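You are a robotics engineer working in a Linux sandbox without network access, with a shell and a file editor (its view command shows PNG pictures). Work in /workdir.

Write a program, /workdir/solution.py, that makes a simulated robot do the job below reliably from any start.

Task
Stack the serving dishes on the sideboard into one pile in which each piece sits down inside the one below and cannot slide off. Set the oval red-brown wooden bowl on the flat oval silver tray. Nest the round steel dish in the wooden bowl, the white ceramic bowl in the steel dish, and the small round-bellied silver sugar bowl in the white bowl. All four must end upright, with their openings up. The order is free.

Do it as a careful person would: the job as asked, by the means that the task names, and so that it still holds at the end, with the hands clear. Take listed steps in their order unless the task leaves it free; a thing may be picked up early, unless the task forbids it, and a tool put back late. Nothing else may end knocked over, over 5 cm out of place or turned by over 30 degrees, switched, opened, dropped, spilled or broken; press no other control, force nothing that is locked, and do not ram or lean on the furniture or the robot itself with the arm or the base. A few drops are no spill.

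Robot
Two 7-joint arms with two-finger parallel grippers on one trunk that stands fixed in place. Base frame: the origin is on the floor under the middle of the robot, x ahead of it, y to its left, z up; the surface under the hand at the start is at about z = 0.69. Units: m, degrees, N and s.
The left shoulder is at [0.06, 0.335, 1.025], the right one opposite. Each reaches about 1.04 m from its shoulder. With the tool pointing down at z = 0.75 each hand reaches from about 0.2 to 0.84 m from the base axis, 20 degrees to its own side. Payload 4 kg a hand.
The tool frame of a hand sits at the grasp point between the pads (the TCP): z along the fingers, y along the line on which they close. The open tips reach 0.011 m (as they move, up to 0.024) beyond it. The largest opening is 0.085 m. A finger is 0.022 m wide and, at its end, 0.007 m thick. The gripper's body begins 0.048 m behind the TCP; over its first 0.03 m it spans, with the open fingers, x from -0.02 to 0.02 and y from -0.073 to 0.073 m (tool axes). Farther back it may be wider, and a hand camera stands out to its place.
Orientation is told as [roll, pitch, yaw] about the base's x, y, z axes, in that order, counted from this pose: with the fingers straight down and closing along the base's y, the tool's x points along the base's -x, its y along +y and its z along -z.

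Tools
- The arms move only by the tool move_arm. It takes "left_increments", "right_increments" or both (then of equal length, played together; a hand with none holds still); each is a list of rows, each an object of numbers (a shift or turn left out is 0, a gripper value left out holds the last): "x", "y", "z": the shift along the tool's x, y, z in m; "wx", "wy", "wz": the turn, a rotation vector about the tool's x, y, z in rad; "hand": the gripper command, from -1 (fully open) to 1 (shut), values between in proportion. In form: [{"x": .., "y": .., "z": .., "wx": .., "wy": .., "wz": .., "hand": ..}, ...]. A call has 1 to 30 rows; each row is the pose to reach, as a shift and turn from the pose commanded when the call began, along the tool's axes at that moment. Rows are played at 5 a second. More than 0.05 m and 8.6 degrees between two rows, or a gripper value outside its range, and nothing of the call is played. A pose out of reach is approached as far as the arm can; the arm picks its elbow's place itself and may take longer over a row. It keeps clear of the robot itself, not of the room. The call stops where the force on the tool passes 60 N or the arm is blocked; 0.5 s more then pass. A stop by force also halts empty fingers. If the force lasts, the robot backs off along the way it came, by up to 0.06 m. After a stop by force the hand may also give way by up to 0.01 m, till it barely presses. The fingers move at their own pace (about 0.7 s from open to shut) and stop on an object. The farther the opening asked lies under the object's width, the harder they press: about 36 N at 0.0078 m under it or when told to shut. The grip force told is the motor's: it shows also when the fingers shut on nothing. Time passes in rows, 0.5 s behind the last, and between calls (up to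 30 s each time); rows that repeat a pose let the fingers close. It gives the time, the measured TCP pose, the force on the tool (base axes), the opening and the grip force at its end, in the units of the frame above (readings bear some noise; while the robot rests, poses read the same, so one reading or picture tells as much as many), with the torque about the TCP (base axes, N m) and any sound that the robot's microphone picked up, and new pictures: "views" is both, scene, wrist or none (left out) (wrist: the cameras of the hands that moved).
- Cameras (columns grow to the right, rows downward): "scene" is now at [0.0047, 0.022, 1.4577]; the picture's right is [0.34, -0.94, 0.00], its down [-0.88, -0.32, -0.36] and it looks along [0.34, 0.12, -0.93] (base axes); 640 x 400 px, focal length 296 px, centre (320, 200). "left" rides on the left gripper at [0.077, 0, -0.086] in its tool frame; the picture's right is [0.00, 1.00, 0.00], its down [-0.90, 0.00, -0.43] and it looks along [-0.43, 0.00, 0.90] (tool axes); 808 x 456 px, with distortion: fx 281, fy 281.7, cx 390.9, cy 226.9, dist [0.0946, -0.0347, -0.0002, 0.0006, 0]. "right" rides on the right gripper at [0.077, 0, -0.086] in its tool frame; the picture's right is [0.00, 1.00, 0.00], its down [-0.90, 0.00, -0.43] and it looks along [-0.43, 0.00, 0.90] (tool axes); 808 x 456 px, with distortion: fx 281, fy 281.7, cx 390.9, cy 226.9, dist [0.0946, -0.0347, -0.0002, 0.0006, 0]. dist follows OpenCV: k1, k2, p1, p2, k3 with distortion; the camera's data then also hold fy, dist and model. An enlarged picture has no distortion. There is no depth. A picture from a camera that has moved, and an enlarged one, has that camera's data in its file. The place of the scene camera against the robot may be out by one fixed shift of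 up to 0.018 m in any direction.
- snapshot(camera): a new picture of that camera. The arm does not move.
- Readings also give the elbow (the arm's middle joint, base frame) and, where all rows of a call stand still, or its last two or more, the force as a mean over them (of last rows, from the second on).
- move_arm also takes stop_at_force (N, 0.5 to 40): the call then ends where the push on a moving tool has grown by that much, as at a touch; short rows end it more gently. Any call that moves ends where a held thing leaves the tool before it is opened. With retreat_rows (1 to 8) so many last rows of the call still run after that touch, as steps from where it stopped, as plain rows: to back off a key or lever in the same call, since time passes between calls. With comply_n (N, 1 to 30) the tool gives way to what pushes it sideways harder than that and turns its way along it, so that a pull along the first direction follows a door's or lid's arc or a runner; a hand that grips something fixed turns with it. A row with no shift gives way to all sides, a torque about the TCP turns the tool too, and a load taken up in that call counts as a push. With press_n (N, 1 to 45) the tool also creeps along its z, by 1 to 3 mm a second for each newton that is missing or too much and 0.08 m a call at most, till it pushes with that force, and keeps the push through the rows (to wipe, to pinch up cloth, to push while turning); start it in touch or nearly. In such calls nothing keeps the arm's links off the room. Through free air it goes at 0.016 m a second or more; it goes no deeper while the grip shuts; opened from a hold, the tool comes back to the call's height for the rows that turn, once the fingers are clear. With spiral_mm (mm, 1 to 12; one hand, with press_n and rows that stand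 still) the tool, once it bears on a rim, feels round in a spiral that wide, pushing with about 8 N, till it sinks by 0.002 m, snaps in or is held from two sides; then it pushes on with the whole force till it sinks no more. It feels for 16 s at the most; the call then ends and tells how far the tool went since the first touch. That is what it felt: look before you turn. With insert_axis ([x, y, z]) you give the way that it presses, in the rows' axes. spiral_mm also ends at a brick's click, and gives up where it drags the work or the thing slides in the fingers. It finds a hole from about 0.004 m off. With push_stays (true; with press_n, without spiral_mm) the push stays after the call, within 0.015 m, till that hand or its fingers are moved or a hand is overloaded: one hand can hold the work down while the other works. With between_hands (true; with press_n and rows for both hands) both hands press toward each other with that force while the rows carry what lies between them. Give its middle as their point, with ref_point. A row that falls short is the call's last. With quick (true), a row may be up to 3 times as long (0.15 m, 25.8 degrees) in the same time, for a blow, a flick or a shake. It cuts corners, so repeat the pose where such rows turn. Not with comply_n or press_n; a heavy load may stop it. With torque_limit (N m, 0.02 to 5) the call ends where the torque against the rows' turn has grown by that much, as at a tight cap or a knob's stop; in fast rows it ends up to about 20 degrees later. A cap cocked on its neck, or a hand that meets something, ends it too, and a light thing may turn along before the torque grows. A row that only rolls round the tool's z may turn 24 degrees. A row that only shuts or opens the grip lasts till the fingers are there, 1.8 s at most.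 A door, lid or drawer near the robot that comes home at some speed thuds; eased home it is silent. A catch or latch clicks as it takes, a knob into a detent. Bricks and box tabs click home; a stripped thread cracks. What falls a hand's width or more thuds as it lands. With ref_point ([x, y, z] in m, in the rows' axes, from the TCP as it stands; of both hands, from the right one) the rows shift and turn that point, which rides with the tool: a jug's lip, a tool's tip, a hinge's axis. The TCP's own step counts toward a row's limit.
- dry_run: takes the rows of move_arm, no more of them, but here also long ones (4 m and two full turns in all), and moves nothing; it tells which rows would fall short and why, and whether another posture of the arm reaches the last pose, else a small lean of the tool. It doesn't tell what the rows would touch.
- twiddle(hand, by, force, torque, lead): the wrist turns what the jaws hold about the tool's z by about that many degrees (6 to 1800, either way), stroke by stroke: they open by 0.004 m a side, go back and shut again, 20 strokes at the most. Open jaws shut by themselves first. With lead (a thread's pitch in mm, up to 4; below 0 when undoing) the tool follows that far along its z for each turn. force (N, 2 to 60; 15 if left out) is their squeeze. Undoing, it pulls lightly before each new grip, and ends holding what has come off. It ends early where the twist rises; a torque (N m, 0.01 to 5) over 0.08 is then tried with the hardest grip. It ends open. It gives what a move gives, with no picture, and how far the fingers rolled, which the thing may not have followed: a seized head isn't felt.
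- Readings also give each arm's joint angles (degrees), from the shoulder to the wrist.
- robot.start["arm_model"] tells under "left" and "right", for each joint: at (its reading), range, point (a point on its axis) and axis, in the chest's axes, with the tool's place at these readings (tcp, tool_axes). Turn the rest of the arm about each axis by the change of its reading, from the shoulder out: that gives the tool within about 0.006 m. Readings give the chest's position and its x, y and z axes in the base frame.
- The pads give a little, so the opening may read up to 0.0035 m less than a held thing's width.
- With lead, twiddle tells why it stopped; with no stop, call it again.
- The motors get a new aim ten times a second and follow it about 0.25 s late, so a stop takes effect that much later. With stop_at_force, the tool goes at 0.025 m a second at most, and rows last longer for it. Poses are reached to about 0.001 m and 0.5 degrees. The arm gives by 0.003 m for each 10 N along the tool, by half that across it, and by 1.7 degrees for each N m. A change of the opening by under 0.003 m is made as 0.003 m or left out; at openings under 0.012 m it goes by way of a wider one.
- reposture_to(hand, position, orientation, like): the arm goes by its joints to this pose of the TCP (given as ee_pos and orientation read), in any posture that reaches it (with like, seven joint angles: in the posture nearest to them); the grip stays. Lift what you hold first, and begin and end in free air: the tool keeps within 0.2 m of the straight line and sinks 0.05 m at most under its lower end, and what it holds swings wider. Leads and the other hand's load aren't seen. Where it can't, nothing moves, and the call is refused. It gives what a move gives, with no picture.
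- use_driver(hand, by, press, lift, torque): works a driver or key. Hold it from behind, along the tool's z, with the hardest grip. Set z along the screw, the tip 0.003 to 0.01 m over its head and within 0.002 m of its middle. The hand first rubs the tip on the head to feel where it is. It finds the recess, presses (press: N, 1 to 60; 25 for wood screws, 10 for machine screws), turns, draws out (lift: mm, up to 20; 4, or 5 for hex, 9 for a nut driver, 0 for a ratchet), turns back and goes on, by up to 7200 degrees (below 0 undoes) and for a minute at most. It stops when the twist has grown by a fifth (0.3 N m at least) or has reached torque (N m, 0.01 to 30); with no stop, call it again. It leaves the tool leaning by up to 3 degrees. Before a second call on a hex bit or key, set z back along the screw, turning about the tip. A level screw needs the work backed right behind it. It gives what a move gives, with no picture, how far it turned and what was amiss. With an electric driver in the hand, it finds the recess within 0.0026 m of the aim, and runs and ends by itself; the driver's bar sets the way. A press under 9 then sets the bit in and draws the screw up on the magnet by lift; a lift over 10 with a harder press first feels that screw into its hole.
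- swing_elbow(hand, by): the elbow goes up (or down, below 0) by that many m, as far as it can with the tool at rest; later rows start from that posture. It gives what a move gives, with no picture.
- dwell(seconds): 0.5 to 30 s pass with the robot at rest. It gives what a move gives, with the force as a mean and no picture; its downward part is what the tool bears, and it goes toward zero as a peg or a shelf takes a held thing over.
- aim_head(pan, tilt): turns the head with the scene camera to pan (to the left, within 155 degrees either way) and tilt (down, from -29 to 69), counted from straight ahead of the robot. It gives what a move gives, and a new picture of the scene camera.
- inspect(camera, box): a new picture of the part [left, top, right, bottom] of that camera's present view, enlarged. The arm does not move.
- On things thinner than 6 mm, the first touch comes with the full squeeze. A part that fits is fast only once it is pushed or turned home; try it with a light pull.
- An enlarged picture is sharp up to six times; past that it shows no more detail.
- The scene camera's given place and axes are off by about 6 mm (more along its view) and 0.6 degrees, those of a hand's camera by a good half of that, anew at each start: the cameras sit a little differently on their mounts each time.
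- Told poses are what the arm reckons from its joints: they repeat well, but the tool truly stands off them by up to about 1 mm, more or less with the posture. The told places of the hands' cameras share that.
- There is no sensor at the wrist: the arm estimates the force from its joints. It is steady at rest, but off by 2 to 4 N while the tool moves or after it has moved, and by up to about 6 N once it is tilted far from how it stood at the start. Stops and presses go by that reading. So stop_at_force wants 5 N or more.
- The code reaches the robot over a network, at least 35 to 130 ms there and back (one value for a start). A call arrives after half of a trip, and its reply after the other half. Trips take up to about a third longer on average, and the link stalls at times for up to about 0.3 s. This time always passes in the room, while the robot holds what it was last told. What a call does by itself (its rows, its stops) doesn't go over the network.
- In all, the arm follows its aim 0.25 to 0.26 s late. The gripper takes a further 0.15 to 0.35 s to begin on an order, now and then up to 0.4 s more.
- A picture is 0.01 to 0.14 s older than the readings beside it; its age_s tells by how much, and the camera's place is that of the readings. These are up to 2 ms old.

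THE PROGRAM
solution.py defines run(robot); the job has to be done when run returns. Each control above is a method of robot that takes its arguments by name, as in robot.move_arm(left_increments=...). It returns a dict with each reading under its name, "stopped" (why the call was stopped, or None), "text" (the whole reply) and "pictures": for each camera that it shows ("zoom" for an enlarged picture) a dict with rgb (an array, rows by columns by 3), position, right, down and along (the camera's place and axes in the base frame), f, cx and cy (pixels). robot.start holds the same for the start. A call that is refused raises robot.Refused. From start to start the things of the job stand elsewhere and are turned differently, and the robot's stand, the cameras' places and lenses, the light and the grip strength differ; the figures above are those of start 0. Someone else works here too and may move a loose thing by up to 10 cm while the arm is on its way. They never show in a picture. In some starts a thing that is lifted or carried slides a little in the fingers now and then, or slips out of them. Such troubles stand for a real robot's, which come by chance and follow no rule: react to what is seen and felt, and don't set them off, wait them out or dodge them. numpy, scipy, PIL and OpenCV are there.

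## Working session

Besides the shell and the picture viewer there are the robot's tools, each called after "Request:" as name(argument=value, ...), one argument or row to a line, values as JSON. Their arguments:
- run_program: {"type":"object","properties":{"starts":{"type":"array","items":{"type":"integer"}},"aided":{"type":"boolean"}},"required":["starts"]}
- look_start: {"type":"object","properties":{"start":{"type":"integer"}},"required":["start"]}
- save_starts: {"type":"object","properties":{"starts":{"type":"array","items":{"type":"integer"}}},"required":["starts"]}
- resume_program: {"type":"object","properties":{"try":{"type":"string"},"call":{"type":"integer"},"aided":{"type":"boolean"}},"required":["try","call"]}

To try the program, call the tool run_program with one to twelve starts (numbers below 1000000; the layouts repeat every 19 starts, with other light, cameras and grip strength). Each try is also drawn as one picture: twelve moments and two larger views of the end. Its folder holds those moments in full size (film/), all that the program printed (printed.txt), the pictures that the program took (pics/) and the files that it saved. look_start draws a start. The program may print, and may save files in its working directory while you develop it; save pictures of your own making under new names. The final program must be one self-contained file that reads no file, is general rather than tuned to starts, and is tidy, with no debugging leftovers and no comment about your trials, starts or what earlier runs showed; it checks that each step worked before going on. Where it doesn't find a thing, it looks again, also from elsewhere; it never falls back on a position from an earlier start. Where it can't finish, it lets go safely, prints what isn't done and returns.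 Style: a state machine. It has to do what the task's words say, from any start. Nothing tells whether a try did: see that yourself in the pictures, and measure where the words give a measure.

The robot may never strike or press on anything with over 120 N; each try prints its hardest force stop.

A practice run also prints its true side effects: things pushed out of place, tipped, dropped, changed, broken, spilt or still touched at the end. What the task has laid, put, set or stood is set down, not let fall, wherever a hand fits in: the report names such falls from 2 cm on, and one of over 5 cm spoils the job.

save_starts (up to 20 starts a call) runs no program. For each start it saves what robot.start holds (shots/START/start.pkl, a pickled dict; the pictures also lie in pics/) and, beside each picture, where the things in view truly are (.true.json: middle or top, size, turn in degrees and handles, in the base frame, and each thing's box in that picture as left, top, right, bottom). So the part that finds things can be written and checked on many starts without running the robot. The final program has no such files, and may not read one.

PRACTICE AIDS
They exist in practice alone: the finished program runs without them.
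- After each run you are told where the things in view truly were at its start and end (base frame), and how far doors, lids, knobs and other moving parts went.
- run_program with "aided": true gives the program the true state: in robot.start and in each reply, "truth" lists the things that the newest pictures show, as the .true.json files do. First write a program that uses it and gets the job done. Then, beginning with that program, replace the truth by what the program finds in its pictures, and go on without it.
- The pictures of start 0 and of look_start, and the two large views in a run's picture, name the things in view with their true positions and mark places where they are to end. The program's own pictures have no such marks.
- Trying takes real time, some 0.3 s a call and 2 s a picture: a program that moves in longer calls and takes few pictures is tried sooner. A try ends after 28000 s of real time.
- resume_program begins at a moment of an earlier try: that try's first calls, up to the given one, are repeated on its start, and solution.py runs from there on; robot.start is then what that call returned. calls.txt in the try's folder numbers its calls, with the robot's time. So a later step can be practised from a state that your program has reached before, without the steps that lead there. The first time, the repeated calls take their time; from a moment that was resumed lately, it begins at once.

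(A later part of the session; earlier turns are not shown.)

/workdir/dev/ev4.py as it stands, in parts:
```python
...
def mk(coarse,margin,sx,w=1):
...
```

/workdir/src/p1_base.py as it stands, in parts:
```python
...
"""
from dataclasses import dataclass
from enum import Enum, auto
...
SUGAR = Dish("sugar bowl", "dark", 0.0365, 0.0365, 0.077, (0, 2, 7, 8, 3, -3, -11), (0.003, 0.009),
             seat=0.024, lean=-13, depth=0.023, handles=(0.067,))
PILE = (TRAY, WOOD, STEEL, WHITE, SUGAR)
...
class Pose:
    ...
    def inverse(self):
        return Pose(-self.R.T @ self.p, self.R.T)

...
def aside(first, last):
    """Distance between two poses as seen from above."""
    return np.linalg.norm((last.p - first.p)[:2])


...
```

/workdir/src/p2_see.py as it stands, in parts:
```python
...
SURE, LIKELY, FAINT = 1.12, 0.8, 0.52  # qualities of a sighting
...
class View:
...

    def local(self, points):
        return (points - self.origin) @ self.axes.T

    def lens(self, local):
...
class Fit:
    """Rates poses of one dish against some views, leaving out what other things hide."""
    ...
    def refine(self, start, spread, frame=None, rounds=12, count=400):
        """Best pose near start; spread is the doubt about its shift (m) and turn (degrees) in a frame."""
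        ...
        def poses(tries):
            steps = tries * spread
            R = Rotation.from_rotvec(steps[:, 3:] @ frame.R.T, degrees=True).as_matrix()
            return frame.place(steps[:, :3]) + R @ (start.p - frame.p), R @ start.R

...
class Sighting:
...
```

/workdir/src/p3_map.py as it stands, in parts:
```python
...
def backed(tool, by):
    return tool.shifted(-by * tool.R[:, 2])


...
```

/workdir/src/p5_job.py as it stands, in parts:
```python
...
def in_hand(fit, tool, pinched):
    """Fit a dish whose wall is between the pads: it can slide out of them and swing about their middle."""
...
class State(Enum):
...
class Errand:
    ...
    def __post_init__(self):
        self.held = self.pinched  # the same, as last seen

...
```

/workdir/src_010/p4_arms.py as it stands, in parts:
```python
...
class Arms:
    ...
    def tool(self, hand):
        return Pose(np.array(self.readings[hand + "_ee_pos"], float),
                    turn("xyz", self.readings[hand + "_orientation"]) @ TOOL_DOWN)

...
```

```bash
cd /workdir; cat src/p5_job.py
```

```text
# ---------------------------------------------------------------- the job

LOOKOUTS = [((0.46, 0.16, 1.08), (15, 14, -28)), ((0.30, 0.30, 1.05), (0, -12, 10)),
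            ((0.40, 0.55, 1.08), (-15, 8, 50)), ((0.42, 0.36, 1.05), (0, 25, 85)),
            ((0.31, 0.30, 1.09), (0, 20, 180))]  # for the left hand; it rests at the last
ELBOW_OUT = [-45, 26, -80, 87, 24, 88, 148]
SEARCH_AREA = (0.15, -0.9), (0.78, 0.85)
MOST_SETBACKS = 16


def lookout(hand, position, angles):
    side = SIDE[hand]
    return Pose(np.multiply(position, (1, side, 1)), turn("xyz", np.multiply(angles, (side, 1, side))) @ TOOL_DOWN)


def around(pose, reach):
    return pose.p[:2] - reach, pose.p[:2] + reach


def piled_height(dish):
    return TABLE + TRAY.height + sum(each.seat for each in PILE[:PILE.index(dish) + 1])


def stands_at(pose, height):
    return abs(pose.p[2] - height) < 0.009 and pose.tilt < 10


def nested(dish, pose, base, base_pose):
    """Whether a dish sits upright and all the way down in the one below."""
    along, across, _ = level(base_pose.p, base_pose.yaw).inverse().place(pose.p)
    centred = np.hypot(along / (0.028 if base.oval else 0.02), across / 0.02) < 1
    aligned = not dish.oval or abs(wrapped(pose.yaw - base_pose.yaw, 180)) < 15
    return centred and aligned and stands_at(pose, base_pose.p[2] + dish.seat)


def settled(fit, start):
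    """Fit a dish that stands somewhere: level at a usual height, unless another pose fits much better."""
    height = min(TABLE + fit.dish.height, piled_height(fit.dish), key=lambda usual: abs(usual - start.p[2]))
    flat = fit.refine(level([*start.p[:2], height], start.yaw), (0.006, 0.006, 0, 0, 0, 5), rounds=9, count=200)
    if flat.quality > SURE and stands_at(start, TABLE + fit.dish.height):
        return flat
    free = fit.refine(start, (0.006, 0.006, 0.005, 6, 6, 5))
    return free if free.quality > flat.quality + 0.2 and not stands_at(free.pose, height) else flat


def in_hand(fit, tool, pinched):
    """Fit a dish whose wall is between the pads: it can slide out of them and swing about their middle."""
    pads = backed(tool, -0.012)
    slid = [fit.refine(backed(tool, -slide) @ pinched, (0.003, 0.0015, 0.003, 2, 3, 2), pads) for slide in (0, 0.007, 0.014)]
    best = max(slid, key=lambda each: each.quality)
    swung = fit.refine(tool @ pinched, (0.006, 0.002, 0.008, 4, 12, 4), pads, rounds=15)
    return swung if swung.quality > best.quality + 0.2 else best


class State(Enum):
    GET_READY = auto()
    SWEEP = auto()
    SURVEY = auto()
    CHOOSE = auto()
    REACH = auto()
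    GRIP = auto()
    CARRY = auto()
    LOWER = auto()
    PUT_BACK = auto()
    RELEASE = auto()
    GIVE_UP = auto()
    END = auto()


@dataclass
class Errand:
    """One dish on its way into its base, or, with no base, to some other place."""
    dish: Dish
    base: Dish
    hand: str
    pinched: Pose  # the dish in the tool's frame, as planned
    origin: Pose
    target: Pose
    hitches: int = 0

    def __post_init__(self):
        self.held = self.pinched  # the same, as last seen

    def tool_at(self, pose):
        return pose @ self.held.inverse()


class Job:
    def __init__(self, robot):
        self.robot, self.arms = robot, Arms(robot)
        self.mounts = {}
        self.poses = {}
        self.clutter = np.full(GRID.shape[:2], LEVELS[-1], np.float32)
        self.front = None
        self.errand = None
        self.close_views = []
        self.bad_picks = []
        self.setbacks = 0

    def run(self):
        state = State.GET_READY
        while state is not State.END:
            state = getattr(self, state.name.lower())()

    def setback(self, what, then, weight=1):
        print(what)
        self.setbacks += weight
        return then

    # ---- moving about

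    def room(self, without=None):
        return Room(self.clutter, {dish: pose for dish, pose in self.poses.items() if dish is not without})

    def fly(self, hand, goal):
        return self.arms.move(hand, flight(hand, self.arms.tool(hand), goal, self.room(), self.arms.opening(hand)))

    def straighten(self, hand, yaw=127):
        """Lift the hand to its own side and bring its arm into the posture with the elbow out."""
        goal, joints = lookout(hand, (0.42, 0.3, 1.1), (0, 0, yaw)), np.subtract(ELBOW_OUT, [0] * 6 + [yaw])
        if apart(self.arms.tool(hand), goal)[0] > 0.005:
            self.fly(hand, goal)
        if abs(joints - self.arms.readings[hand + "_joint angles"]).max() > 15:
            try:
                self.arms.call("reposture_to", hand=hand, position=goal.p.tolist(),
                               orientation=[0, 0, SIDE[hand] * yaw], like=joints.tolist())
            except self.robot.Refused:
                print(f"The {hand} arm keeps its posture.")

    def rest(self):
        """Both hands to their resting lookouts, the lower one first."""
        for hand in sorted(SIDE, key=lambda each: self.arms.tool(each).p[2]):
            goal = lookout(hand, *LOOKOUTS[-1])
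            if apart(self.arms.tool(hand), goal)[0] > 0.005:
                self.straighten(hand)
                self.fly(hand, goal)
            if self.arms.opening(hand) < 0.08:
                self.arms.grip(hand, FULL_OPENING)

    def stand_by(self, hand, *work):
        """Post the idle hand as a lookout, well clear of the other hand's poses."""
        reached = [SIDE[hand] * point[1] for tool in work for point in (tool.p, backed(tool, WRIST).p)]
        goal = lookout(hand, (0.31, max(max(reached) + 0.3, 0.3), 1.07), (12, 18, 180))
        if apart(self.arms.tool(hand), goal)[0] > 0.015:
            self.fly(hand, goal)

    # ---- finding the dishes

    def look(self, hand):
        picture = self.robot.snapshot(camera=hand)["pictures"][hand]
        own, far = self.arms.tool(hand), self.arms.tool(other(hand))
        view = View(picture, [own.place(part) for part in finger_parts(self.arms.opening(hand))]
                    + [far.place(hand_points(self.arms.opening(other(hand))))])
        view.remount(self.mounts.get(hand, np.zeros(6)))
        return view

    def find(self, dish, views, everywhere=False):
        """Where a dish is now, or None. The place where it was last known is tried first."""
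        known, upper = self.poses.get(dish), NEXT.get(dish)
        hiders = [self.poses[each].place(body(each)) for each in PILE[PILE.index(dish) + 1:] if each in self.poses]
        cover = self.poses.get(upper)
        covered = known and cover and stands_at(cover, piled_height(upper))
        if covered and upper.a > dish.a:
            # The wider dish hides this one, but can stand so high only on it.
            return known if aside(known, cover) < 0.02 else level(cover.p - upper.seat * UP)
        if covered and aside(known, cover) < 0.04:
            glimpse = Fit(dish, views, hiders, "shaded" if dish is TRAY else None).refine(known, (0.001, 0.001, 0, 0, 0, 1))
            if glimpse.quality > FAINT:
                return known

        fit = Fit(dish, views, hiders)
        best = stay = settled(fit, known) if known else Sighting(None, 0, 0)
        if stay.quality < SURE or stay.seen < 0.5:
            starts = fit.search(TABLE + dish.height, *(SEARCH_AREA if everywhere else around(known, 0.16)))
            if dish not in (TRAY, WOOD) and WOOD in self.poses:
                starts += fit.search(piled_height(dish), *around(self.poses[WOOD], 0.12), keep=1)
            best = max((settled(fit, start) for start in starts), key=lambda each: each.support)
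            if best.support < max(stay.support, 0) + 0.3:
                best = stay
        if best.support > 0.3:
            return fit.face_handle(best.pose) if dish is SUGAR else best.pose
        return known if stay.support > -0.15 else None

    def find_all(self, views, everywhere=False):
        """Bring the dishes' poses up to date, from the top of the pile down. Gives those that weren't found."""
        missing = []
        for dish in reversed(PILE):
            pose = self.find(dish, views, everywhere)
            if pose:
                self.poses[dish] = pose
            else:
                missing.append(dish)
        return missing

    def open_links(self):
        """The dishes that aren't nested yet, each with its base, from the bottom up."""
        return [(dish, base) for base, dish in NEXT.items() if not (
            dish in self.poses and base in self.poses and nested(dish, self.poses[dish], base, self.poses[base]))]

    # ---- planning an errand

    def seat_in(self, dish, base, yaw):
        """The pose in which a dish sits in its base; a single handle gets some room."""
        return level([*self.poses[base].p[:2], piled_height(dish)], yaw) @ level((-0.06 * sum(dish.handles), 0, 0))

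    def plan_aside(self, dish, near):
        ys = [pose.p[1] for pose in self.poses.values()]
        spot = self.room().free_spot(dish, near, self.front, (min(ys) - 0.4, max(ys)))
        return None if spot is None else self.plan(dish, None, [level(spot, yaw) for yaw in range(0, 360, 15)])

    def plan_nesting(self, dish, base):
        yaws = self.poses[base].yaw + np.arange(0, 360, 180 if dish.oval else 15)
        return self.plan(dish, base, [self.seat_in(dish, base, yaw) for yaw in yaws])

    def plan(self, dish, base, targets):
        """The best hand, grasp and target that the arm can carry through, or None."""
        pose, room = self.poses[dish], self.room(dish)
        entering, leaving = hand_points(ENTRY_OPENING), hand_points(EXIT_OPENING)
        options = []
        for grasp, awkward in grasps(dish):
            pick, places = pose @ grasp, [target @ grasp for target in targets]
            tight = awkward + 3 * (room.crowding(pick.place(entering))
                                   + room.crowding(np.array([place.place(leaving) for place in places])))
            for hand in SIDE:
                failed = sum(hand == each and apart(pick, bad)[0] < 0.04 for each, bad in self.bad_picks)
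                costs = tight + 5 * failed + strain(hand, pick) + [
                    strain(hand, place) + abs(swing(hand, pick, place)) / 150 for place in places]
                options.append((costs.min(), Errand(dish, base, hand, grasp.inverse(), pose, targets[costs.argmin()])))
        options = sorted((option for option in options if option[0] < 50), key=lambda option: option[0])
        for first in range(0, len(options), 20):
            routed = [(cost, errand, *haul(errand.hand, dish, pose, errand.target, errand.held, room, self.front))
                      for cost, errand in options[first:first + 20]]
            for _, errand, _, route in sorted(routed, key=lambda option: option[0] + option[2]):
                hand, pick, place = errand.hand, errand.tool_at(pose), errand.tool_at(errand.target)
                self.stand_by(other(hand), pick, place)
                self.straighten(hand)
                way_in = flight(hand, self.arms.tool(hand), backed(pick, 0.06), room, ENTRY_OPENING)
                if self.arms.can_reach(hand, [*way_in, pick, pick, *route, backed(place, 0.06), place]):
                    return errand
        return None

    def hitch(self, what):
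        """Try once more with the dish in hand, or else put it back."""
        self.errand.hitches += 1
        return State.CARRY if self.errand.hitches < 4 else self.setback(what, State.PUT_BACK)

    # ---- states

    def get_ready(self):
        for hand in sorted(SIDE, key=lambda each: SIDE[each] * self.arms.tool(each).p[1]):
            self.straighten(hand, 0)
        return State.SWEEP

    def sweep(self):
        """Look from many sides: set the cameras right, find the dishes and map the clutter."""
        views = []
        for hand in SIDE:
            own = []
            for position, angles in LOOKOUTS:
                self.fly(hand, lookout(hand, position, angles))
                own.append(self.look(hand))
            if hand not in self.mounts:
                self.mounts[hand] = mount_error(own, self.arms.tool(hand))
                for view in own:
                    view.remount(self.mounts[hand])
            views += own
        missing = self.find_all(views, everywhere=True)
        if missing:
            again = State.GET_READY if self.setbacks < MOST_SETBACKS else State.GIVE_UP
            return self.setback("Not found: " + ", ".join(dish.name for dish in missing), again, 6)
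        self.clutter[:] = LEVELS[-1]
        carve(self.clutter, views, self.poses)
        if self.front is None:
            self.front = min(pose.p[0] for pose in self.poses.values())
        return State.CHOOSE

    def survey(self):
        """A quick look from the resting places, to check the last step and to see what has moved."""
        self.rest()
        views, self.close_views = self.close_views + [self.look(hand) for hand in SIDE], []
        if self.find_all(views):
            return State.GET_READY
        carve(self.clutter, views, self.poses)
        return State.CHOOSE

    def choose(self):
        links = self.open_links()
        if not links:
            print("The pile is complete.")
            return State.END
        if self.setbacks >= MOST_SETBACKS:
            return State.GIVE_UP
        dish, base = links[0]
        in_the_way = [upper for upper in PILE[PILE.index(dish) + 1:] for lower in (dish, base)
                      if aside(self.poses[upper], self.poses[lower]) < lower.b]
        if in_the_way:
            dish = in_the_way[-1]
            self.errand = self.plan_aside(dish, self.poses[dish].p)
        else:
            self.errand = (self.plan_nesting(dish, base)
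                           or self.plan_aside(dish, (self.poses[dish].p + self.poses[base].p) / 2))
        if self.errand is None:
            return self.setback(f"No way to move the {dish.name}.", State.GET_READY, 4)
        if self.errand.base is None:
            return self.setback(f"The {dish.name} has to go to a free spot first.", State.REACH)
        if aside(self.errand.origin, self.errand.target) < 0.05:
            return self.setback(f"The {dish.name} doesn't sit right.", State.REACH)
        return State.REACH

    def reach(self):
        """Bring the open fingers over the rim, with a look at the dish before and after the way down."""
        errand = self.errand
        dish, hand = errand.dish, errand.hand

        def still_there():
            sighting = settled(Fit(dish, [self.look(hand)]), errand.origin)
            shift, angle = apart(sighting.pose, errand.origin)
            return sighting.pose if sighting.quality > LIKELY and shift < 0.012 and angle < 12 else None

        self.arms.grip(hand, ENTRY_OPENING)
        if not self.fly(hand, backed(errand.tool_at(errand.origin), 0.06)):
            self.bad_picks.append((hand, errand.tool_at(errand.origin)))
            return self.setback(f"The hand didn't get to the {dish.name}.", State.SURVEY)
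        pose = still_there()
        if not pose:
            return self.setback(f"The {dish.name} isn't where it was.", State.SURVEY)
        errand.origin = self.poses[dish] = pose
        pick = errand.tool_at(pose)
        if not self.arms.move(hand, [backed(pick, 0.04), pick], 0.006, guard=9):
            self.bad_picks.append((hand, pick))
            return self.setback(f"The fingers met something at the {dish.name}.", State.RELEASE)
        if not still_there():
            return self.setback(f"The {dish.name} isn't between the fingers.", State.RELEASE)
        return State.GRIP

    def grip(self):
        dish, hand = self.errand.dish, self.errand.hand
        self.arms.grip(hand, 0)
        if not self.arms.holding(hand):
            return self.setback(f"The fingers missed the {dish.name}.", State.RELEASE)
        self.arms.move(hand, [self.arms.tool(hand).shifted(0.025 * UP)], 0.012)
        return State.CARRY

    def carry(self):
        """Look at the dish in the hand and at its base, then go one stretch of the way."""
        errand = self.errand
        dish, base, hand = errand.dish, errand.base, errand.hand
        tool = self.arms.tool(hand)
        self.poses[dish] = tool @ errand.held
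        if not self.arms.holding(hand):
            return self.setback(f"The {dish.name} slipped out.", State.RELEASE)
        views = [self.look(hand), self.look(other(hand))]
        sighting = in_hand(Fit(dish, views), tool, errand.pinched)
        if sighting.quality > LIKELY:
            self.poses[dish], errand.held = sighting.pose, tool.inverse() @ sighting.pose
        base_pose = base and self.find(base, views)
        if base_pose and aside(base_pose, self.poses[base]) > 0.008:
            spin = wrapped(base_pose.yaw - self.poses[base].yaw, 180) if dish.oval else 0
            self.poses[base] = base_pose
            errand.target = self.seat_in(dish, base, errand.target.yaw + spin)
        route = haul(hand, dish, self.poses[dish], errand.target, errand.held, self.room(dish), self.front)[1]
        if aside(self.poses[dish], errand.target) < 0.015 and apart(tool, route[-1])[1] < 10:
            return State.LOWER if base_pose or not base else self.hitch(f"The {base.name} isn't to be seen.")
        gone = np.cumsum([apart(first, last)[0] for first, last in zip([tool, *route], route)])
        leg = route if gone[-1] < 0.3 else route[:np.searchsorted(gone, min(0.3, gone[-1] - 0.2)) + 1]
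        if not self.arms.move(hand, leg, 0.028) and self.arms.holding(hand):
            return self.hitch(f"The {dish.name} can't be carried on.")
        return State.CARRY

    def lower(self):
        errand = self.errand
        hand, place = errand.hand, errand.tool_at(errand.target)
        above = place.shifted((self.arms.tool(hand).p[2] - place.p[2]) * UP)
        self.arms.move(hand, [above, place.shifted(-0.002 * UP)], 0.005, guard=7)
        self.poses[errand.dish] = self.arms.tool(hand) @ errand.held
        if self.arms.holding(hand) and self.arms.tool(hand).p[2] - place.p[2] > 0.007:
            self.arms.move(hand, [above], 0.015)
            return self.hitch(f"The {errand.dish.name} doesn't go down.")
        return State.RELEASE

    def put_back(self):
        """Take the dish back to where it stood; if that fails too, set it down on what is under it."""
        errand = self.errand
        hand = errand.hand
        self.bad_picks.append((hand, errand.tool_at(errand.origin)))
        if errand.target is not errand.origin:
            errand.base, errand.target, errand.hitches = None, errand.origin, 0
            return State.CARRY
        drop = self.poses[errand.dish].p[2] - TABLE - errand.dish.height
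        self.arms.move(hand, [self.arms.tool(hand).shifted(-drop * UP)], 0.005, guard=7)
        self.poses[errand.dish] = self.arms.tool(hand) @ errand.held
        return State.RELEASE

    def release(self):
        hand = self.errand.hand
        if self.arms.opening(hand) < EXIT_OPENING - 0.002:
            self.arms.grip(hand, EXIT_OPENING)
        self.arms.move(hand, [backed(self.arms.tool(hand), 0.08)], 0.015)
        self.close_views = [self.look(hand), self.look(other(hand))]
        return State.SURVEY

    def give_up(self):
        self.rest()
        for dish, base in self.open_links():
            print(f"Not done: the {dish.name} doesn't sit in the {base.name}.")
        return State.END


def run(robot):
    Job(robot).run()
```

```bash
cd /workdir; cat dev/hook.py; cat dev/ev4.py; cat dev/ev4b.py; cat dev/carries.py; cat dev/brief.py
```

```text
import pickle as _pk, time as _time
_TN={TRAY:'silver tray',WOOD:'wooden bowl',STEEL:'steel parts dish',WHITE:'water bowl',SUGAR:'silver sugar bowl'}
_SN={TRAY:'tray',WOOD:'wood',STEEL:'steel',WHITE:'white',SUGAR:'sugar'}
class _Tap:
    def __init__(s, robot):
        s._r=robot; s.start=robot.start; s.Refused=robot.Refused; s.log=[]; s.truth={}; s.busy=(); s.out=[]; s.t=0; s._add('start',{},robot.start)
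    def _add(s,name,kw,rep):
        rep=dict(rep); s.t=rep.get('t',s.t); i=len(s.log)
        rep['pictures']={c:{**p,'rgb':cv2.imencode('.png',np.ascontiguousarray(p['rgb']))[1].tobytes()} for c,p in (rep.get('pictures') or {}).items()}
        s.log.append((name,kw,rep))
        for t in rep.get('truth') or []:
            if 'centre' in t:
                o=s.truth.get(t['name']); s.truth[t['name']]=t
                if o and t['name'] not in s.busy and np.linalg.norm(np.subtract(o['centre'],t['centre']))>0.005: s.out.append('**MOVED@%d %s %s->%s yaw %s->%s tilt %s'%(i,t['name'],o['centre'],t['centre'],o.get('yaw'),t.get('yaw'),t.get('tilt')))
        if rep.get('stopped'): s.out.append('!!@%d %s'%(i,rep['stopped'][10:75]))
        txt=rep.get('text') or ''
        if name=='dry_run' and 'short' in txt: s.out.append('dry:'+txt[:5]+txt[txt.find('('):][:48])
        if name=='move_arm' and 'out of reach' in txt: s.out.append('SHORT@%d '%i+txt[txt.find('(',txt.find('out of reach')):][:75].split('\n')[0])
        if name=='move_arm' and 'sound' in txt: s.out.append('SOUND@%d '%i+txt[txt.find('sound'):][:60].split('\n')[0])
    def __getattr__(s,name):
        f=getattr(s._r,name)
        def g(**kw):
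            rep=f(**kw); s._add(name,kw,rep); return rep
        return g
def _err(tap,d,p):
    t=tap.truth.get(_TN[d])
    if not t: return ' [%.3f %.3f %.3f] t%.0f'%(*p.p,p.tilt)
    c=np.array(t['centre'],float); yaw=np.radians(t['yaw'])
    if d is SUGAR: c[:2]-=0.0105*np.array([np.cos(yaw),np.sin(yaw)])
    e=(p.p-p.R[:,2]*d.height/2-c)*1000
    return ' e%d,%d,%d'%tuple(np.round(e))+(' t%.0f/%s'%(p.tilt,t.get('tilt')) if p.tilt>.5 or t.get('tilt') else '')+(' y%.0f'%wrapped(p.yaw-t['yaw'],180 if d.oval else 360) if d.handles else '')
def _traced(tap,write):
    global print
    j=Job(tap); out=tap.out; qs=[]; held=[]; inside=[0]
    ref0=Fit.refine; find0=Job.find; set0=settled; print0=print
    def ref(s,start,spread,pivot=None,*a,**k):
        r=ref0(s,start,spread,pivot,*a,**k)
        if pivot is not None: held.append(r)
        elif not inside[0]: qs.append('c%.2f'%r.quality)
        return r
    def sett(fit,start):
        inside[0]+=1; r=set0(fit,start); inside[0]-=1
        qs.append('%.2f/%.1f'%(r.quality,r.seen)+(_err(tap,fit.dish,r.pose) if st.name=='REACH' else '')); return r
    def find(s,d,*a,**k):
        qs.clear(); r=find0(s,d,*a,**k); out.append('%s %s%s'%(_SN[d],' '.join(qs),_err(tap,d,r) if r else ' NONE')); qs.clear(); return r
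    Fit.refine=ref; Job.find=find; globals()['settled']=sett
    globals()['print']=lambda *a: (print0(*a),out.append('>>> '+' '.join(map(str,a))))
    st=State.GET_READY
    try:
        while st is not State.END:
            e=j.errand; tap.busy=(_TN[e.dish],) if e and st.name in('GRIP','CARRY','LOWER','RELEASE','PUT_BACK') else ()
            if st.name=='CARRY': tool0=j.arms.tool(e.hand); n0=len(tap.log); 
            if st.name=='CARRY':
                look0=j.look; snap={}
                def look(h): v=look0(h); snap.update(tap.truth); return v
                j.look=look
            nx=getattr(j,st.name.lower())(); e=j.errand
            if st.name=='CARRY': del j.look
            if held:
                b=max(held,key=lambda h:h.quality); h=(tool0.inverse()@b.pose); now=tap.truth; tap.truth=snap; up=h.R[:,2]; g=h.inverse()
                out.insert(0,'HELD %s/%.1f%s lean%.0f pitch%.0f deep%.0f'%(','.join('%.2f'%x.quality for x in held),b.seen,_err(tap,e.dish,b.pose),np.degrees(np.arcsin(up[1]*np.sign(h.p[1])*-1)),np.degrees(np.arcsin(up[0])),-g.place(UP*TIP)[2]*1e3)); tap.truth=now; held.clear()
            if st.name=='REACH': out[:0]=qs; qs.clear()
            if st.name=='CHOOSE' and nx.name=='REACH':
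                pk,pl=e.tool_at(e.origin),e.tool_at(e.target); az=lambda t,p: np.degrees(np.arctan2(*(t.p-p.p)[1::-1]))
                out.append('%s %s->%s side %.0f->%.0f yaw %.0f->%.0f'%(e.hand,_SN[e.dish],_SN.get(e.base),az(pk,e.origin),az(pl,e.target),sum(wrist_twist(e.hand,pk)),sum(wrist_twist(e.hand,pl))))
            if st.name in('GRIP','LOWER'): out.append('w%.4f Fz%.0f'%(j.arms.opening(e.hand),j.arms.readings[e.hand+'_wrist_force'][2]))
            if out: write('%3d %3.0fs %-6s %s\n'%(len(tap.log)-1,tap.t,st.name,' | '.join(dict.fromkeys(out))))
            out.clear(); st=nx
    finally:
        Fit.refine=ref0; Job.find=find0; globals()['settled']=set0; globals()['print']=print0
        if out: write('... '+' | '.join(out)+'\n')
    return j
def run(robot):
    tap=_Tap(robot)
    with open('trace.txt','w') as f:
        try: _traced(tap,lambda s:(f.write(s),f.flush()))
        finally: _pk.dump(tap.log,open('log.pkl','wb'))
exec(open('/workdir/dev/carries.py').read())
from collections import defaultdict
def V0(fit,tool,st): return in_hand(fit,tool,st['pin'])
def mk(coarse,margin,sx,w=1):
    def f(fit,tool,st):
        if coarse:
            fit=Fit(fit.dish,[__import__('copy').copy(v) for v in fit.views]); fit.views[0].edges=[fit.views[0].edges[1]]*2
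        pads=backed(tool,-0.012); anchor=st.setdefault('anchor',st['pin'])
        stay=fit.refine(tool@anchor,np.array((0.001,0.001,0.0012,1.5,1,1))*w,pads,9,200)
        if st.get('n'):
            rivals=[fit.refine(backed(tool,-s)@st['pin'],(sx,0.0015,0.003,2,3+500*s,1.5),pads) for s in (0.004,0.010,0.018)]
            best=max(rivals,key=lambda e:e.quality)
            if best.quality>stay.quality+margin: st['anchor']=tool.inverse()@best.pose; return best
        st['n']=1
        return stay
    return f
VS={'old':V0,'fine.1':mk(0,.1,.0015),'coarse.1':mk(1,.1,.0015),'coarse.05':mk(1,.05,.0015)}
res=defaultdict(list); rng=np.random.default_rng(1)
for run in RUNS[int(sys.argv[1])::2]:
    for d,h,pin,L in carries(run):
        pin=pin@Pose(rng.normal(0,.001,3)*(1,1,0),turn('z',rng.normal(0,1))); sts={k:{'pin':pin} for k in VS}
        for a,b in L:
            fit=Fit(d,[dview(a),dview(b)]); tool=Pose(*a['tools'][h][:2]); t=a['truth'][TN[d]]
            for k,f in VS.items():
                s=f(fit,tool,sts[k]); e=err(d,s.pose,t); res[d.name,k].append((np.hypot(*e[:2]),abs(e[2]),abs(s.pose.tilt-t['tilt']),s.quality,run[-2:]+':%d'%a['i']))
            e=err(d,tool@pin,t); res[d.name,'none'].append((np.hypot(*e[:2]),abs(e[2]),abs((tool@pin).tilt-t['tilt']),0,run[-2:]+':%d'%a['i']))
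pickle.dump(dict(res),open('/tmp/r%s.pkl'%sys.argv[1],'wb'))
import pickle,numpy as np
a,b=[pickle.load(open('/tmp/r%d.pkl'%i,'rb')) for i in (0,1)]
for k in a:
    L=a[k]+b[k]; r=np.array([x[:4] for x in L]); print('%-11s %-10s n%d'%(*k,len(r)),*['%s %4.1f %4.1f %4.1f |'%(n,*np.percentile(r[:,i],[50,90,100])) for i,n in enumerate(('xy','z','tilt'))],'q %.2f %.2f'%tuple(np.percentile(r[:,3],[0,50])),L[r[:,0].argmax()][4],L[r[:,1].argmax()][4])
exec(open('/workdir/dev/common.py').read())
cv2.setNumThreads(1)
def carries(run):
    """dish, hand, pinched, [(own shot, other shot)]"""
    log=pickle.load(open(f'/workdir/runs/{run}/log.pkl','rb')); D=data(run); rd={}; tr={}; out=[]; cur=None
    for i,(n,kw,rep) in enumerate(log):
        before=dict(tr); rd.update({k:v for k,v in rep.items() if k!='pictures'}); tr.update({t['name']:t for t in rep.get('truth') or [] if 'centre' in t})
        hs=[h for h in SIDE if rd[h+'_grip_force']>8 and 0.001<rd[h+'_grip_width']<0.016]
        if hs and not cur:
            h=hs[0]; tool=Pose(np.array(rd[h+'_ee_pos']),turn('xyz',rd[h+'_orientation'])@TOOL_DOWN)
            d=min(PILE[1:],key=lambda d:np.linalg.norm(true_pose(d,before[TN[d]]).place(d.rim())-tool.p,axis=1).min())
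            cur=(d,h,tool.inverse()@true_pose(d,before[TN[d]]),[]); out.append(cur)
        if not hs: cur=None
        if cur and i in D and D[i]['hand']==cur[1] and i+1 in D: cur[3].append((D[i],D[i+1]))
    return out
def err(d,p,t):
    c=np.array(t['centre'],float); yaw=np.radians(t['yaw'])
    if d is SUGAR: c[:2]-=0.0105*np.array([np.cos(yaw),np.sin(yaw)])
    return (p.p-p.R[:,2]*d.height/2-c)*1000
RUNS='011_start20 011_start21 011_start26 011_start37 012_start22 012_start23 012_start24 012_start25 012_start27 012_start28'.split()
"""brief.py RUNGLOB: the noteworthy lines of traces"""
import sys,glob,re
for f in sorted(glob.glob(f'/workdir/runs/{sys.argv[1]}*/trace.txt')):
    L=open(f).read().splitlines(); print('==',f[14:-10],L[-1][:8])
    held=[]
    for l in L:
        m=re.search(r'HELD ([\d.,-]+)/([\d.]+) (?:e(\S+))?(.*?) lean(\S+) pitch(\S+) deep(\S+)',l)
        if m: held.append('%.2f %s%s p%s d%s'%(max(map(float,m[1].split(','))),'e'+m[3] if m[3] else '',''.join(re.findall(r' t\d+/\d+',m[4])),m[6],m[7]))
        if ' LOWER' in l[:16] and held: print('      ',held[0],' ..',held[-1],'min q',min(h[:4] for h in held),l[16:][-14:], '!!' if '!!' in l else ''); held=[]
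        elif 'CHOOSE' in l[:16] or any(k in l for k in ('>>>','**MOVED','!!','SHORT','NONE','SOUND','GET_READY')) or l is [x for x in L if 'SURVEY' in x[:16] or 'SWEEP' in x[:16]][-1]: print(l[:int(sys.argv[2]) if len(sys.argv)>2 else 230])
```

```bash
cd /workdir; cp -r src src_012; python3 - <<'E'
import re
s=open('dev/ev4.py').read()
s=s.replace("def mk(coarse,margin,sx,w=1):","def mk(coarse,margin,sx,w=1,always=0):").replace("if st.get('n'):","if st.get('n') or always:")
s=re.sub(r"VS=\{.*\}\n","VS={'coarse.1':mk(1,.1,.0015),'always':mk(1,.1,.0015,always=1)}\n",s)
open('dev/ev4.py','w').write(s)
E
time (python3 dev/ev4.py 0 & python3 dev/ev4.py 1; wait); python3 dev/ev4b.py
```

```text
wooden bowl coarse.1   n32 xy  3.1  6.2  6.8 | z  1.2  2.8  4.9 | tilt  0.4  1.3  2.8 | q 1.15 1.35 20:36 24:42
wooden bowl always     n32 xy  3.6  6.5  7.2 | z  1.5  4.1  4.9 | tilt  0.4  1.3  2.8 | q 1.15 1.38 26:39 24:42
wooden bowl none       n32 xy  4.2  6.7  7.4 | z  1.1  5.4 12.5 | tilt  0.8  4.0  6.3 | q 0.00 0.00 22:36 22:42
steel dish  coarse.1   n38 xy  1.4  2.3  2.9 | z  0.5  1.5  3.7 | tilt  0.5  1.6  2.9 | q 1.09 1.41 20:66 27:69
steel dish  always     n38 xy  1.4  2.3  2.9 | z  0.5  1.5  3.7 | tilt  0.5  1.6  2.9 | q 1.09 1.41 20:66 27:69
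steel dish  none       n38 xy  2.5  3.8  6.2 | z  1.9  9.3 12.7 | tilt  1.4  2.2  7.7 | q 0.00 0.00 28:82 37:73
white bowl  coarse.1   n40 xy  1.6  2.7  3.2 | z  0.6  1.5  1.9 | tilt  0.5  1.0  1.5 | q 0.93 1.60 26:105 28:110
white bowl  always     n40 xy  1.6  2.7  3.2 | z  0.6  1.5  1.9 | tilt  0.5  1.0  1.5 | q 0.93 1.60 26:105 28:110
white bowl  none       n40 xy  3.8  5.2  5.8 | z  0.8  3.9  7.4 | tilt  0.4  1.0  1.9 | q 0.00 0.00 26:105 28:113
sugar bowl  coarse.1   n28 xy  1.3  3.5  6.3 | z  1.4  3.2  6.4 | tilt  1.6  3.2 13.9 | q 0.66 0.96 25:152 25:152
sugar bowl  always     n28 xy  1.3  3.6  8.1 | z  1.5  3.5  7.4 | tilt  1.6  8.0 16.2 | q 0.76 0.97 27:141 27:141
sugar bowl  none       n28 xy  2.4  4.9 22.8 | z  1.5  4.7 25.3 | tilt  2.8  4.1 27.3 | q 0.00 0.00 28:145 28:148
real	1m10.767s
user	2m16.564s
sys	0m0.494s
```

```bash
cd /workdir; for r in runs/011_* runs/012_*; do echo "== $r"; grep -h "REACH" $r/trace.txt | cut -c1-150; done | head -80; cat runs/012_start24/trace.txt | cut -c1-220
```

```text
== runs/011_start20
 33 105s REACH  1.54/0.8 e-2,1,0 y-2 | 1.24/0.7 e-1,1,0 y1
 63 160s REACH  1.24/0.9 e-1,1,0 | 1.16/0.8 e-1,1,0
 98 227s REACH  1.68/0.9 e-2,0,0 | 1.57/0.8 e-2,0,0
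132 294s REACH  1.25/0.9 e-1,1,-1 y5 | 1.19/0.7 e-2,1,-1 y5
== runs/011_start21
 33 109s REACH  1.56/0.7 e-1,0,0 y-2 | 1.41/0.6 e-2,1,0 y-2
 64 173s REACH  1.31/0.9 e0,1,0 | 1.19/0.8 e-1,0,0
 99 242s REACH  1.73/0.9 e-1,0,0 | 1.46/0.8 e-1,-1,0
134 311s REACH  1.32/0.8 e3,1,-1 y1 | 0.43/0.7 e-41,-41,-1 y-1 | **MOVED@133 silver sugar bowl [0.365, 0.482, 0.729]->[0.404, 0.525, 0.729] yaw 11.0->
153 350s REACH  1.37/0.9 e0,2,-1 y8 | 1.28/0.7 e0,2,-1 y8
== runs/011_start26
 33 107s REACH  1.49/0.8 e-1,1,0 y-0 | 1.26/0.7 e-1,3,0 y-3
 65 165s REACH  1.58/0.9 e-1,-3,0 | 1.43/0.8 e-2,-3,0
 99 230s REACH  1.64/0.9 e0,-1,0 | 1.28/0.8 e1,-1,0
133 292s REACH  1.34/0.9 e0,2,-1 y-1 | 1.08/0.7 e1,2,-1 y-1
== runs/011_start37
 33 108s REACH  1.66/0.7 e0,-2,0 y-1 | 1.48/0.6 e1,-1,0 y1
 64 165s REACH  1.48/0.9 e-2,0,0 | 1.34/0.8 e-2,0,0
 99 234s REACH  1.61/0.9 e-2,0,0 | 1.49/0.8 e-2,0,0
133 298s REACH  1.25/0.9 e2,-1,-1 y1 | 1.23/0.7 e0,-1,-1 y1
155 339s REACH  0.83/1.0 e-20,-14,13 t14/0 y4 | **MOVED@154 silver sugar bowl [0.31, 0.54, 0.729]->[0.366, 0.533, 0.729] yaw 41.0->42.0 tilt 0 | **MOV
171 374s REACH  1.39/0.9 e2,-1,-1 y4 | 1.35/0.7 e2,-1,-1 y4
== runs/012_start22
 33 106s REACH  1.42/0.8 e-1,1,0 y-3 | 1.25/0.7 e1,0,0 y0
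 63 163s REACH  1.28/0.9 e-1,1,0 | 1.22/0.8 e0,1,0
 97 229s REACH  1.68/0.9 e0,0,0 | 1.58/0.8 e0,0,0
131 297s REACH  1.43/0.9 e0,0,-1 y-2 | 1.15/0.7 e0,-1,-1 y-2
== runs/012_start23
 33 104s REACH  1.48/0.8 e1,1,0 y-0 | 1.36/0.7 e2,-1,0 y1
 64 161s REACH  1.29/0.9 e-2,0,0 | 1.26/0.8 e-2,0,0
 96 223s REACH  1.46/0.9 e-2,-1,0 | 1.22/0.8 e-1,-1,0
130 284s REACH  1.19/0.9 e0,-1,-1 y1 | 1.23/0.7 e0,0,-1 y1
== runs/012_start24
 33 106s REACH  1.30/0.8 e1,3,0 y-4 | 1.17/0.6 e5,-3,0 y-3
 61 158s REACH  0.40/0.9 e-18,-54,0 | **MOVED@60 steel parts dish [0.399, -0.48, 0.711]->[0.426, -0.422, 0.711] yaw -126.0->-127.0 tilt 0 | >>> The st
 77 191s REACH  1.31/0.9 e-1,1,0 | 1.28/0.8 e-1,1,0
107 248s REACH  1.65/0.9 e-1,0,0 | 1.57/0.8 e0,0,0
141 310s REACH  1.24/0.9 e2,1,-1 y-1 | 1.14/0.7 e1,1,-1 y-1
== runs/012_start25
 33 105s REACH  1.55/0.8 e-2,-2,0 y0 | 1.46/0.6 e-1,-2,0 y0
 62 160s REACH  0.43/0.9 e-17,-48,0 | **MOVED@61 steel parts dish [0.369, -0.598, 0.711]->[0.39, -0.547, 0.711] yaw 71.0->71.0 tilt 0 | >>> The steel 
 78 195s REACH  1.43/0.9 e0,-1,0 | 1.37/0.8 e-1,-2,0
114 268s REACH  1.32/0.9 e0,0,0 | 1.18/0.8 e-1,1,0
149 337s REACH  1.22/0.9 e1,3,-1 y-0 | 1.22/0.7 e1,4,-1 y-0
== runs/012_start27
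 33 110s REACH  1.64/0.7 e1,0,0 y1 | 1.60/0.6 e1,-3,0 y3
 63 169s REACH  1.49/0.9 e1,-1,0 | 1.50/0.8 e1,-2,0
 97 233s REACH  1.59/0.9 e-1,0,0 | 1.56/0.8 e-1,-1,0
132 300s REACH  1.26/0.9 e1,2,-1 y-1 | 1.18/0.7 e1,3,-1 y-1
== runs/012_start28
 34 107s REACH  1.67/0.6 e0,1,0 y-1 | 1.49/0.6 e-2,1,0 y-1
 70 170s REACH  1.59/0.9 e-2,-3,0 | 1.40/0.8 e-1,-2,0
104 232s REACH  1.73/0.9 e-1,-1,0 | 1.55/0.8 e-1,-1,0
139 296s REACH  1.41/0.9 e0,1,-1 y2 | 1.33/0.7 e2,3,-11 t3/0 y2
 24  60s SWEEP  sugar 1.13/5.3 0.54/7.0 0.58/4.2 e1,0,-1 y-1 | white 1.66/3.8 0.82/4.9 0.44/2.3 e0,-2,0 | steel 1.63/5.0 0.64/3.6 0.60/2.0 e-1,-1,0 | wood 1.39/6.6 0.69/6.5 0.67/6.4 e0,-1,0 y-1 | tray 1.64/7.3 0.73/3.9 0
 28  94s CHOOSE left wood->tray side -159->-160 yaw 99->98
 33 106s REACH  1.30/0.8 e1,3,0 y-4 | 1.17/0.6 e5,-3,0 y-3
 35 110s GRIP   w0.0067 Fz-4
 38 113s CARRY  HELD 1.15,1.16,1.09,1.15/1.2 e2,4,-5 t0/1 y-1 lean-20 pitch-0 deep21 | tray 1.89/0.6 e-1,-2,1
 41 118s CARRY  HELD 1.17,1.17,1.15,1.17/1.2 e2,-3,-3 t4/4 y-7 lean-22 pitch-4 deep20 | tray 1.53/0.4 1.54/0.4 1.51/0.3 1.26/0.3 e0,0,1
 43 118s CARRY  HELD 1.01,1.06,1.06,1.03/1.0 e1,12,-3 t6/2 y-3 lean-20 pitch1 deep17 | tray 1.62/0.9 e-1,2,1
 44 126s LOWER  !!@44  row 28 (left hand): the force on the tool changed by as much as  | w0.0051 Fz-2
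 55 144s SURVEY sugar 0.75/1.8 0.75/1.8 0.74/1.8 0.46/3.5 0.49/3.2 e1,0,-1 y-1 | white 1.61/1.1 e-1,0,0 | steel 1.62/2.0 e0,0,0 | wood 1.23/3.9 e0,1,0 y-1 | tray c1.28 e0,0,1
 58 153s CHOOSE right steel->wood side -90->-87 yaw -180->-177
 61 158s REACH  0.40/0.9 e-18,-54,0 | **MOVED@60 steel parts dish [0.399, -0.48, 0.711]->[0.426, -0.422, 0.711] yaw -126.0->-127.0 tilt 0 | >>> The steel dish isn't where it was.
 69 174s SURVEY sugar 0.91/1.3 0.90/1.3 0.55/1.6 0.91/1.3 0.57/1.8 e1,0,-1 y-1 | white 1.75/0.6 e0,-1,0 | steel 0.71/1.4 1.43/1.4 1.43/1.4 1.41/1.4 0.15/2.0 e0,1,0 | wood 1.36/2.0 e0,-1,0 y-1 | tray c1.38 e0,0,1
 72 182s CHOOSE right steel->wood side -90->-87 yaw -180->-177
 77 191s REACH  1.31/0.9 e-1,1,0 | 1.28/0.8 e-1,1,0
 79 195s GRIP   w0.0029 Fz-3
 82 200s CARRY  HELD 1.40,1.34,1.28,1.40/1.5 e-1,3,0 t3/1 lean-21 pitch1 deep24 | wood 1.44/1.0 e0,2,0 y-1
 85 205s CARRY  HELD 1.41,1.40,1.43,1.48/1.5 e-1,3,1 t1/2 lean-21 pitch1 deep20 | wood 1.59/1.3 e0,2,0 y-0
 87 205s CARRY  HELD 1.44,1.45,1.43,1.46/1.5 e-1,2,0 lean-20 pitch1 deep19 | wood 1.16/0.9 e1,-2,0 y-1
 88 210s LOWER  w0.0029 Fz2
 99 229s SURVEY sugar 1.12/3.0 1.10/3.0 0.44/3.6 1.10/3.0 0.54/3.5 e-1,3,-1 y-1 | white 1.73/0.6 e-1,-1,0 | steel 1.46/3.9 e-1,0,-1 t0/1 | wood c0.97 e0,-2,0 y0 | tray c1.24 e0,0,1
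102 239s CHOOSE right white->steel side -150->-86 yaw -60->4
107 248s REACH  1.65/0.9 e-1,0,0 | 1.57/0.8 e0,0,0
109 252s GRIP   w0.0029 Fz-3
112 257s CARRY  HELD 1.47,1.46,1.45,1.47/1.1 e0,0,0 t1/1 lean-13 pitch1 deep25 | steel 1.67/1.0 e0,0,-1 t0/1
115 261s CARRY  HELD 1.73,1.73,1.75,1.73/1.4 e0,1,0 t1/1 lean-13 pitch1 deep23 | steel 1.66/1.0 e0,0,-1 t0/1
118 265s CARRY  HELD 1.66,1.66,1.65,1.72/1.5 e0,1,0 t1/1 lean-13 pitch2 deep19 | steel 1.60/1.3 e0,1,-1 t0/1
120 265s CARRY  HELD 1.66,1.66,1.66,1.72/1.5 e-1,1,0 t1/1 lean-13 pitch2 deep18 | steel 1.43/0.8 e0,-1,-1 t0/1
121 270s LOWER  w0.0029 Fz2
133 293s SURVEY sugar 1.15/3.0 e-1,1,-1 y-1 | white 1.59/3.9 e0,0,-1 t0/1 | steel  e-1,0,-1 t0/1 | wood c0.78 e0,-2,0 y0 | tray c1.27 e0,0,1
136 301s CHOOSE left sugar->white side -171->-176 yaw 99->94
141 310s REACH  1.24/0.9 e2,1,-1 y-1 | 1.14/0.7 e1,1,-1 y-1
143 313s GRIP   w0.0099 Fz-4
146 316s CARRY  HELD 0.95,0.78,0.73,0.97/1.1 e0,0,1 t2/3 y-0 lean15 pitch-0 deep23 | white 1.61/1.0 e-1,1,-1 t0/1
149 320s CARRY  HELD 0.96,0.78,0.78,0.97/1.1 e1,0,1 t2/3 y-0 lean16 pitch-1 deep23 | white 1.63/1.0 e-1,1,-1 t0/1
151 320s CARRY  HELD 1.10,1.09,0.97,1.11/1.1 e0,0,2 t6/3 y2 lean9 pitch2 deep23 | white 1.51/1.4 e2,-1,-1 t0/1
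152 328s LOWER  !!@152  row 28 (left hand): the force on the tool changed by as much as  | w0.0093 Fz-2
163 345s SURVEY sugar 1.27/3.9 e0,-1,0 t0/1 y-0 | white c1.29 e0,0,-1 t0/1 | steel  e-1,0,0 t0/1 | wood c0.78 e0,-2,0 y0 | tray c1.37 e0,0,1
163 345s CHOOSE >>> The pile is complete.
```

```bash
cd /workdir; python3 - <<'E'
p='src/p5_job.py'; s=open(p).read()
a=s.index("def in_hand("); b=s.index("class State(")
s=s[:a]+s[b:]
s=s.replace('''    def __post_init__(self):
        self.held = self.pinched  # the same, as last seen

    def tool_at(self, pose):
        return pose @ self.held.inverse()
''','''    def __post_init__(self):
        self.lodged = self.pinched  # the same after its last slide
        self.held = self.pinched  # the same as last seen

    def tool_at(self, pose):
        return pose @ self.held.inverse()

    def watch(self, tool, own_view, far_view):
        """See how the dish lies in the hand: its wall can slide out of the pads and swing about their middle."""
        fit, pads = Fit(self.dish, [own_view.blurred(), far_view]), backed(tool, -0.012)
        best = stay = fit.refine(tool @ self.lodged, (0.001, 0.001, 0.0012, 1.5, 1, 1), pads, rounds=9, count=200)
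        for slide in (0.004, 0.01, 0.018) if aside(best.pose, self.origin) > 0.01 else ():
            slid = fit.refine(backed(tool, -slide) @ self.pinched, (0.0015, 0.0015, 0.003, 2, 3 + 500 * slide, 1.5), pads)
            if slid.quality > max(best.quality, stay.quality + 0.1, FAINT):
                best, self.lodged = slid, tool.inverse() @ slid.pose
        if best.quality > FAINT:
            self.held = tool.inverse() @ best.pose
''')
s=s.replace('''        sighting = in_hand(Fit(dish, views), tool, errand.pinched)
        if sighting.quality > LIKELY:
            self.poses[dish], errand.held = sighting.pose, tool.inverse() @ sighting.pose
''','''        errand.watch(tool, *views)
        self.poses[dish] = tool @ errand.held
''')
s=s.replace('''        errand.origin = self.poses[dish] = pose
        pick = errand.tool_at(pose)
''','''        if aside(pose, errand.origin) > 0.005:
            errand.origin = self.poses[dish] = pose
        pick = errand.tool_at(errand.origin)
''')
open(p,'w').write(s)
p='src/p2_see.py'; s=open(p).read()
s=s.replace('''    def local(self, points):
        return (points - self.origin) @ self.axes.T
''','''    def blurred(self):
        """The view with coarse edges alone, for a dish so near that small errors of its shape look large."""
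        view = copy(self)
        view.edges = [self.edges[1]] * 2
        return view

    def local(self, points):
        return (points - self.origin) @ self.axes.T
''')
open(p,'w').write(s)
p='src/p1_base.py'; s=open(p).read()
s=s.replace("from dataclasses import","from copy import copy\nfrom dataclasses import").replace("lean=-13","lean=-11")
open(p,'w').write(s)
p='dev/hook.py'; s=open(p).read()
s=s.replace("b=max(held,key=lambda h:h.quality); h=(tool0.inverse()@b.pose);","b=Sighting(tool0@e.held,0,held[0].seen); h=e.held;")
open(p,'w').write(s)
E
dev/build.sh
```

```text
1200 solution.py
```

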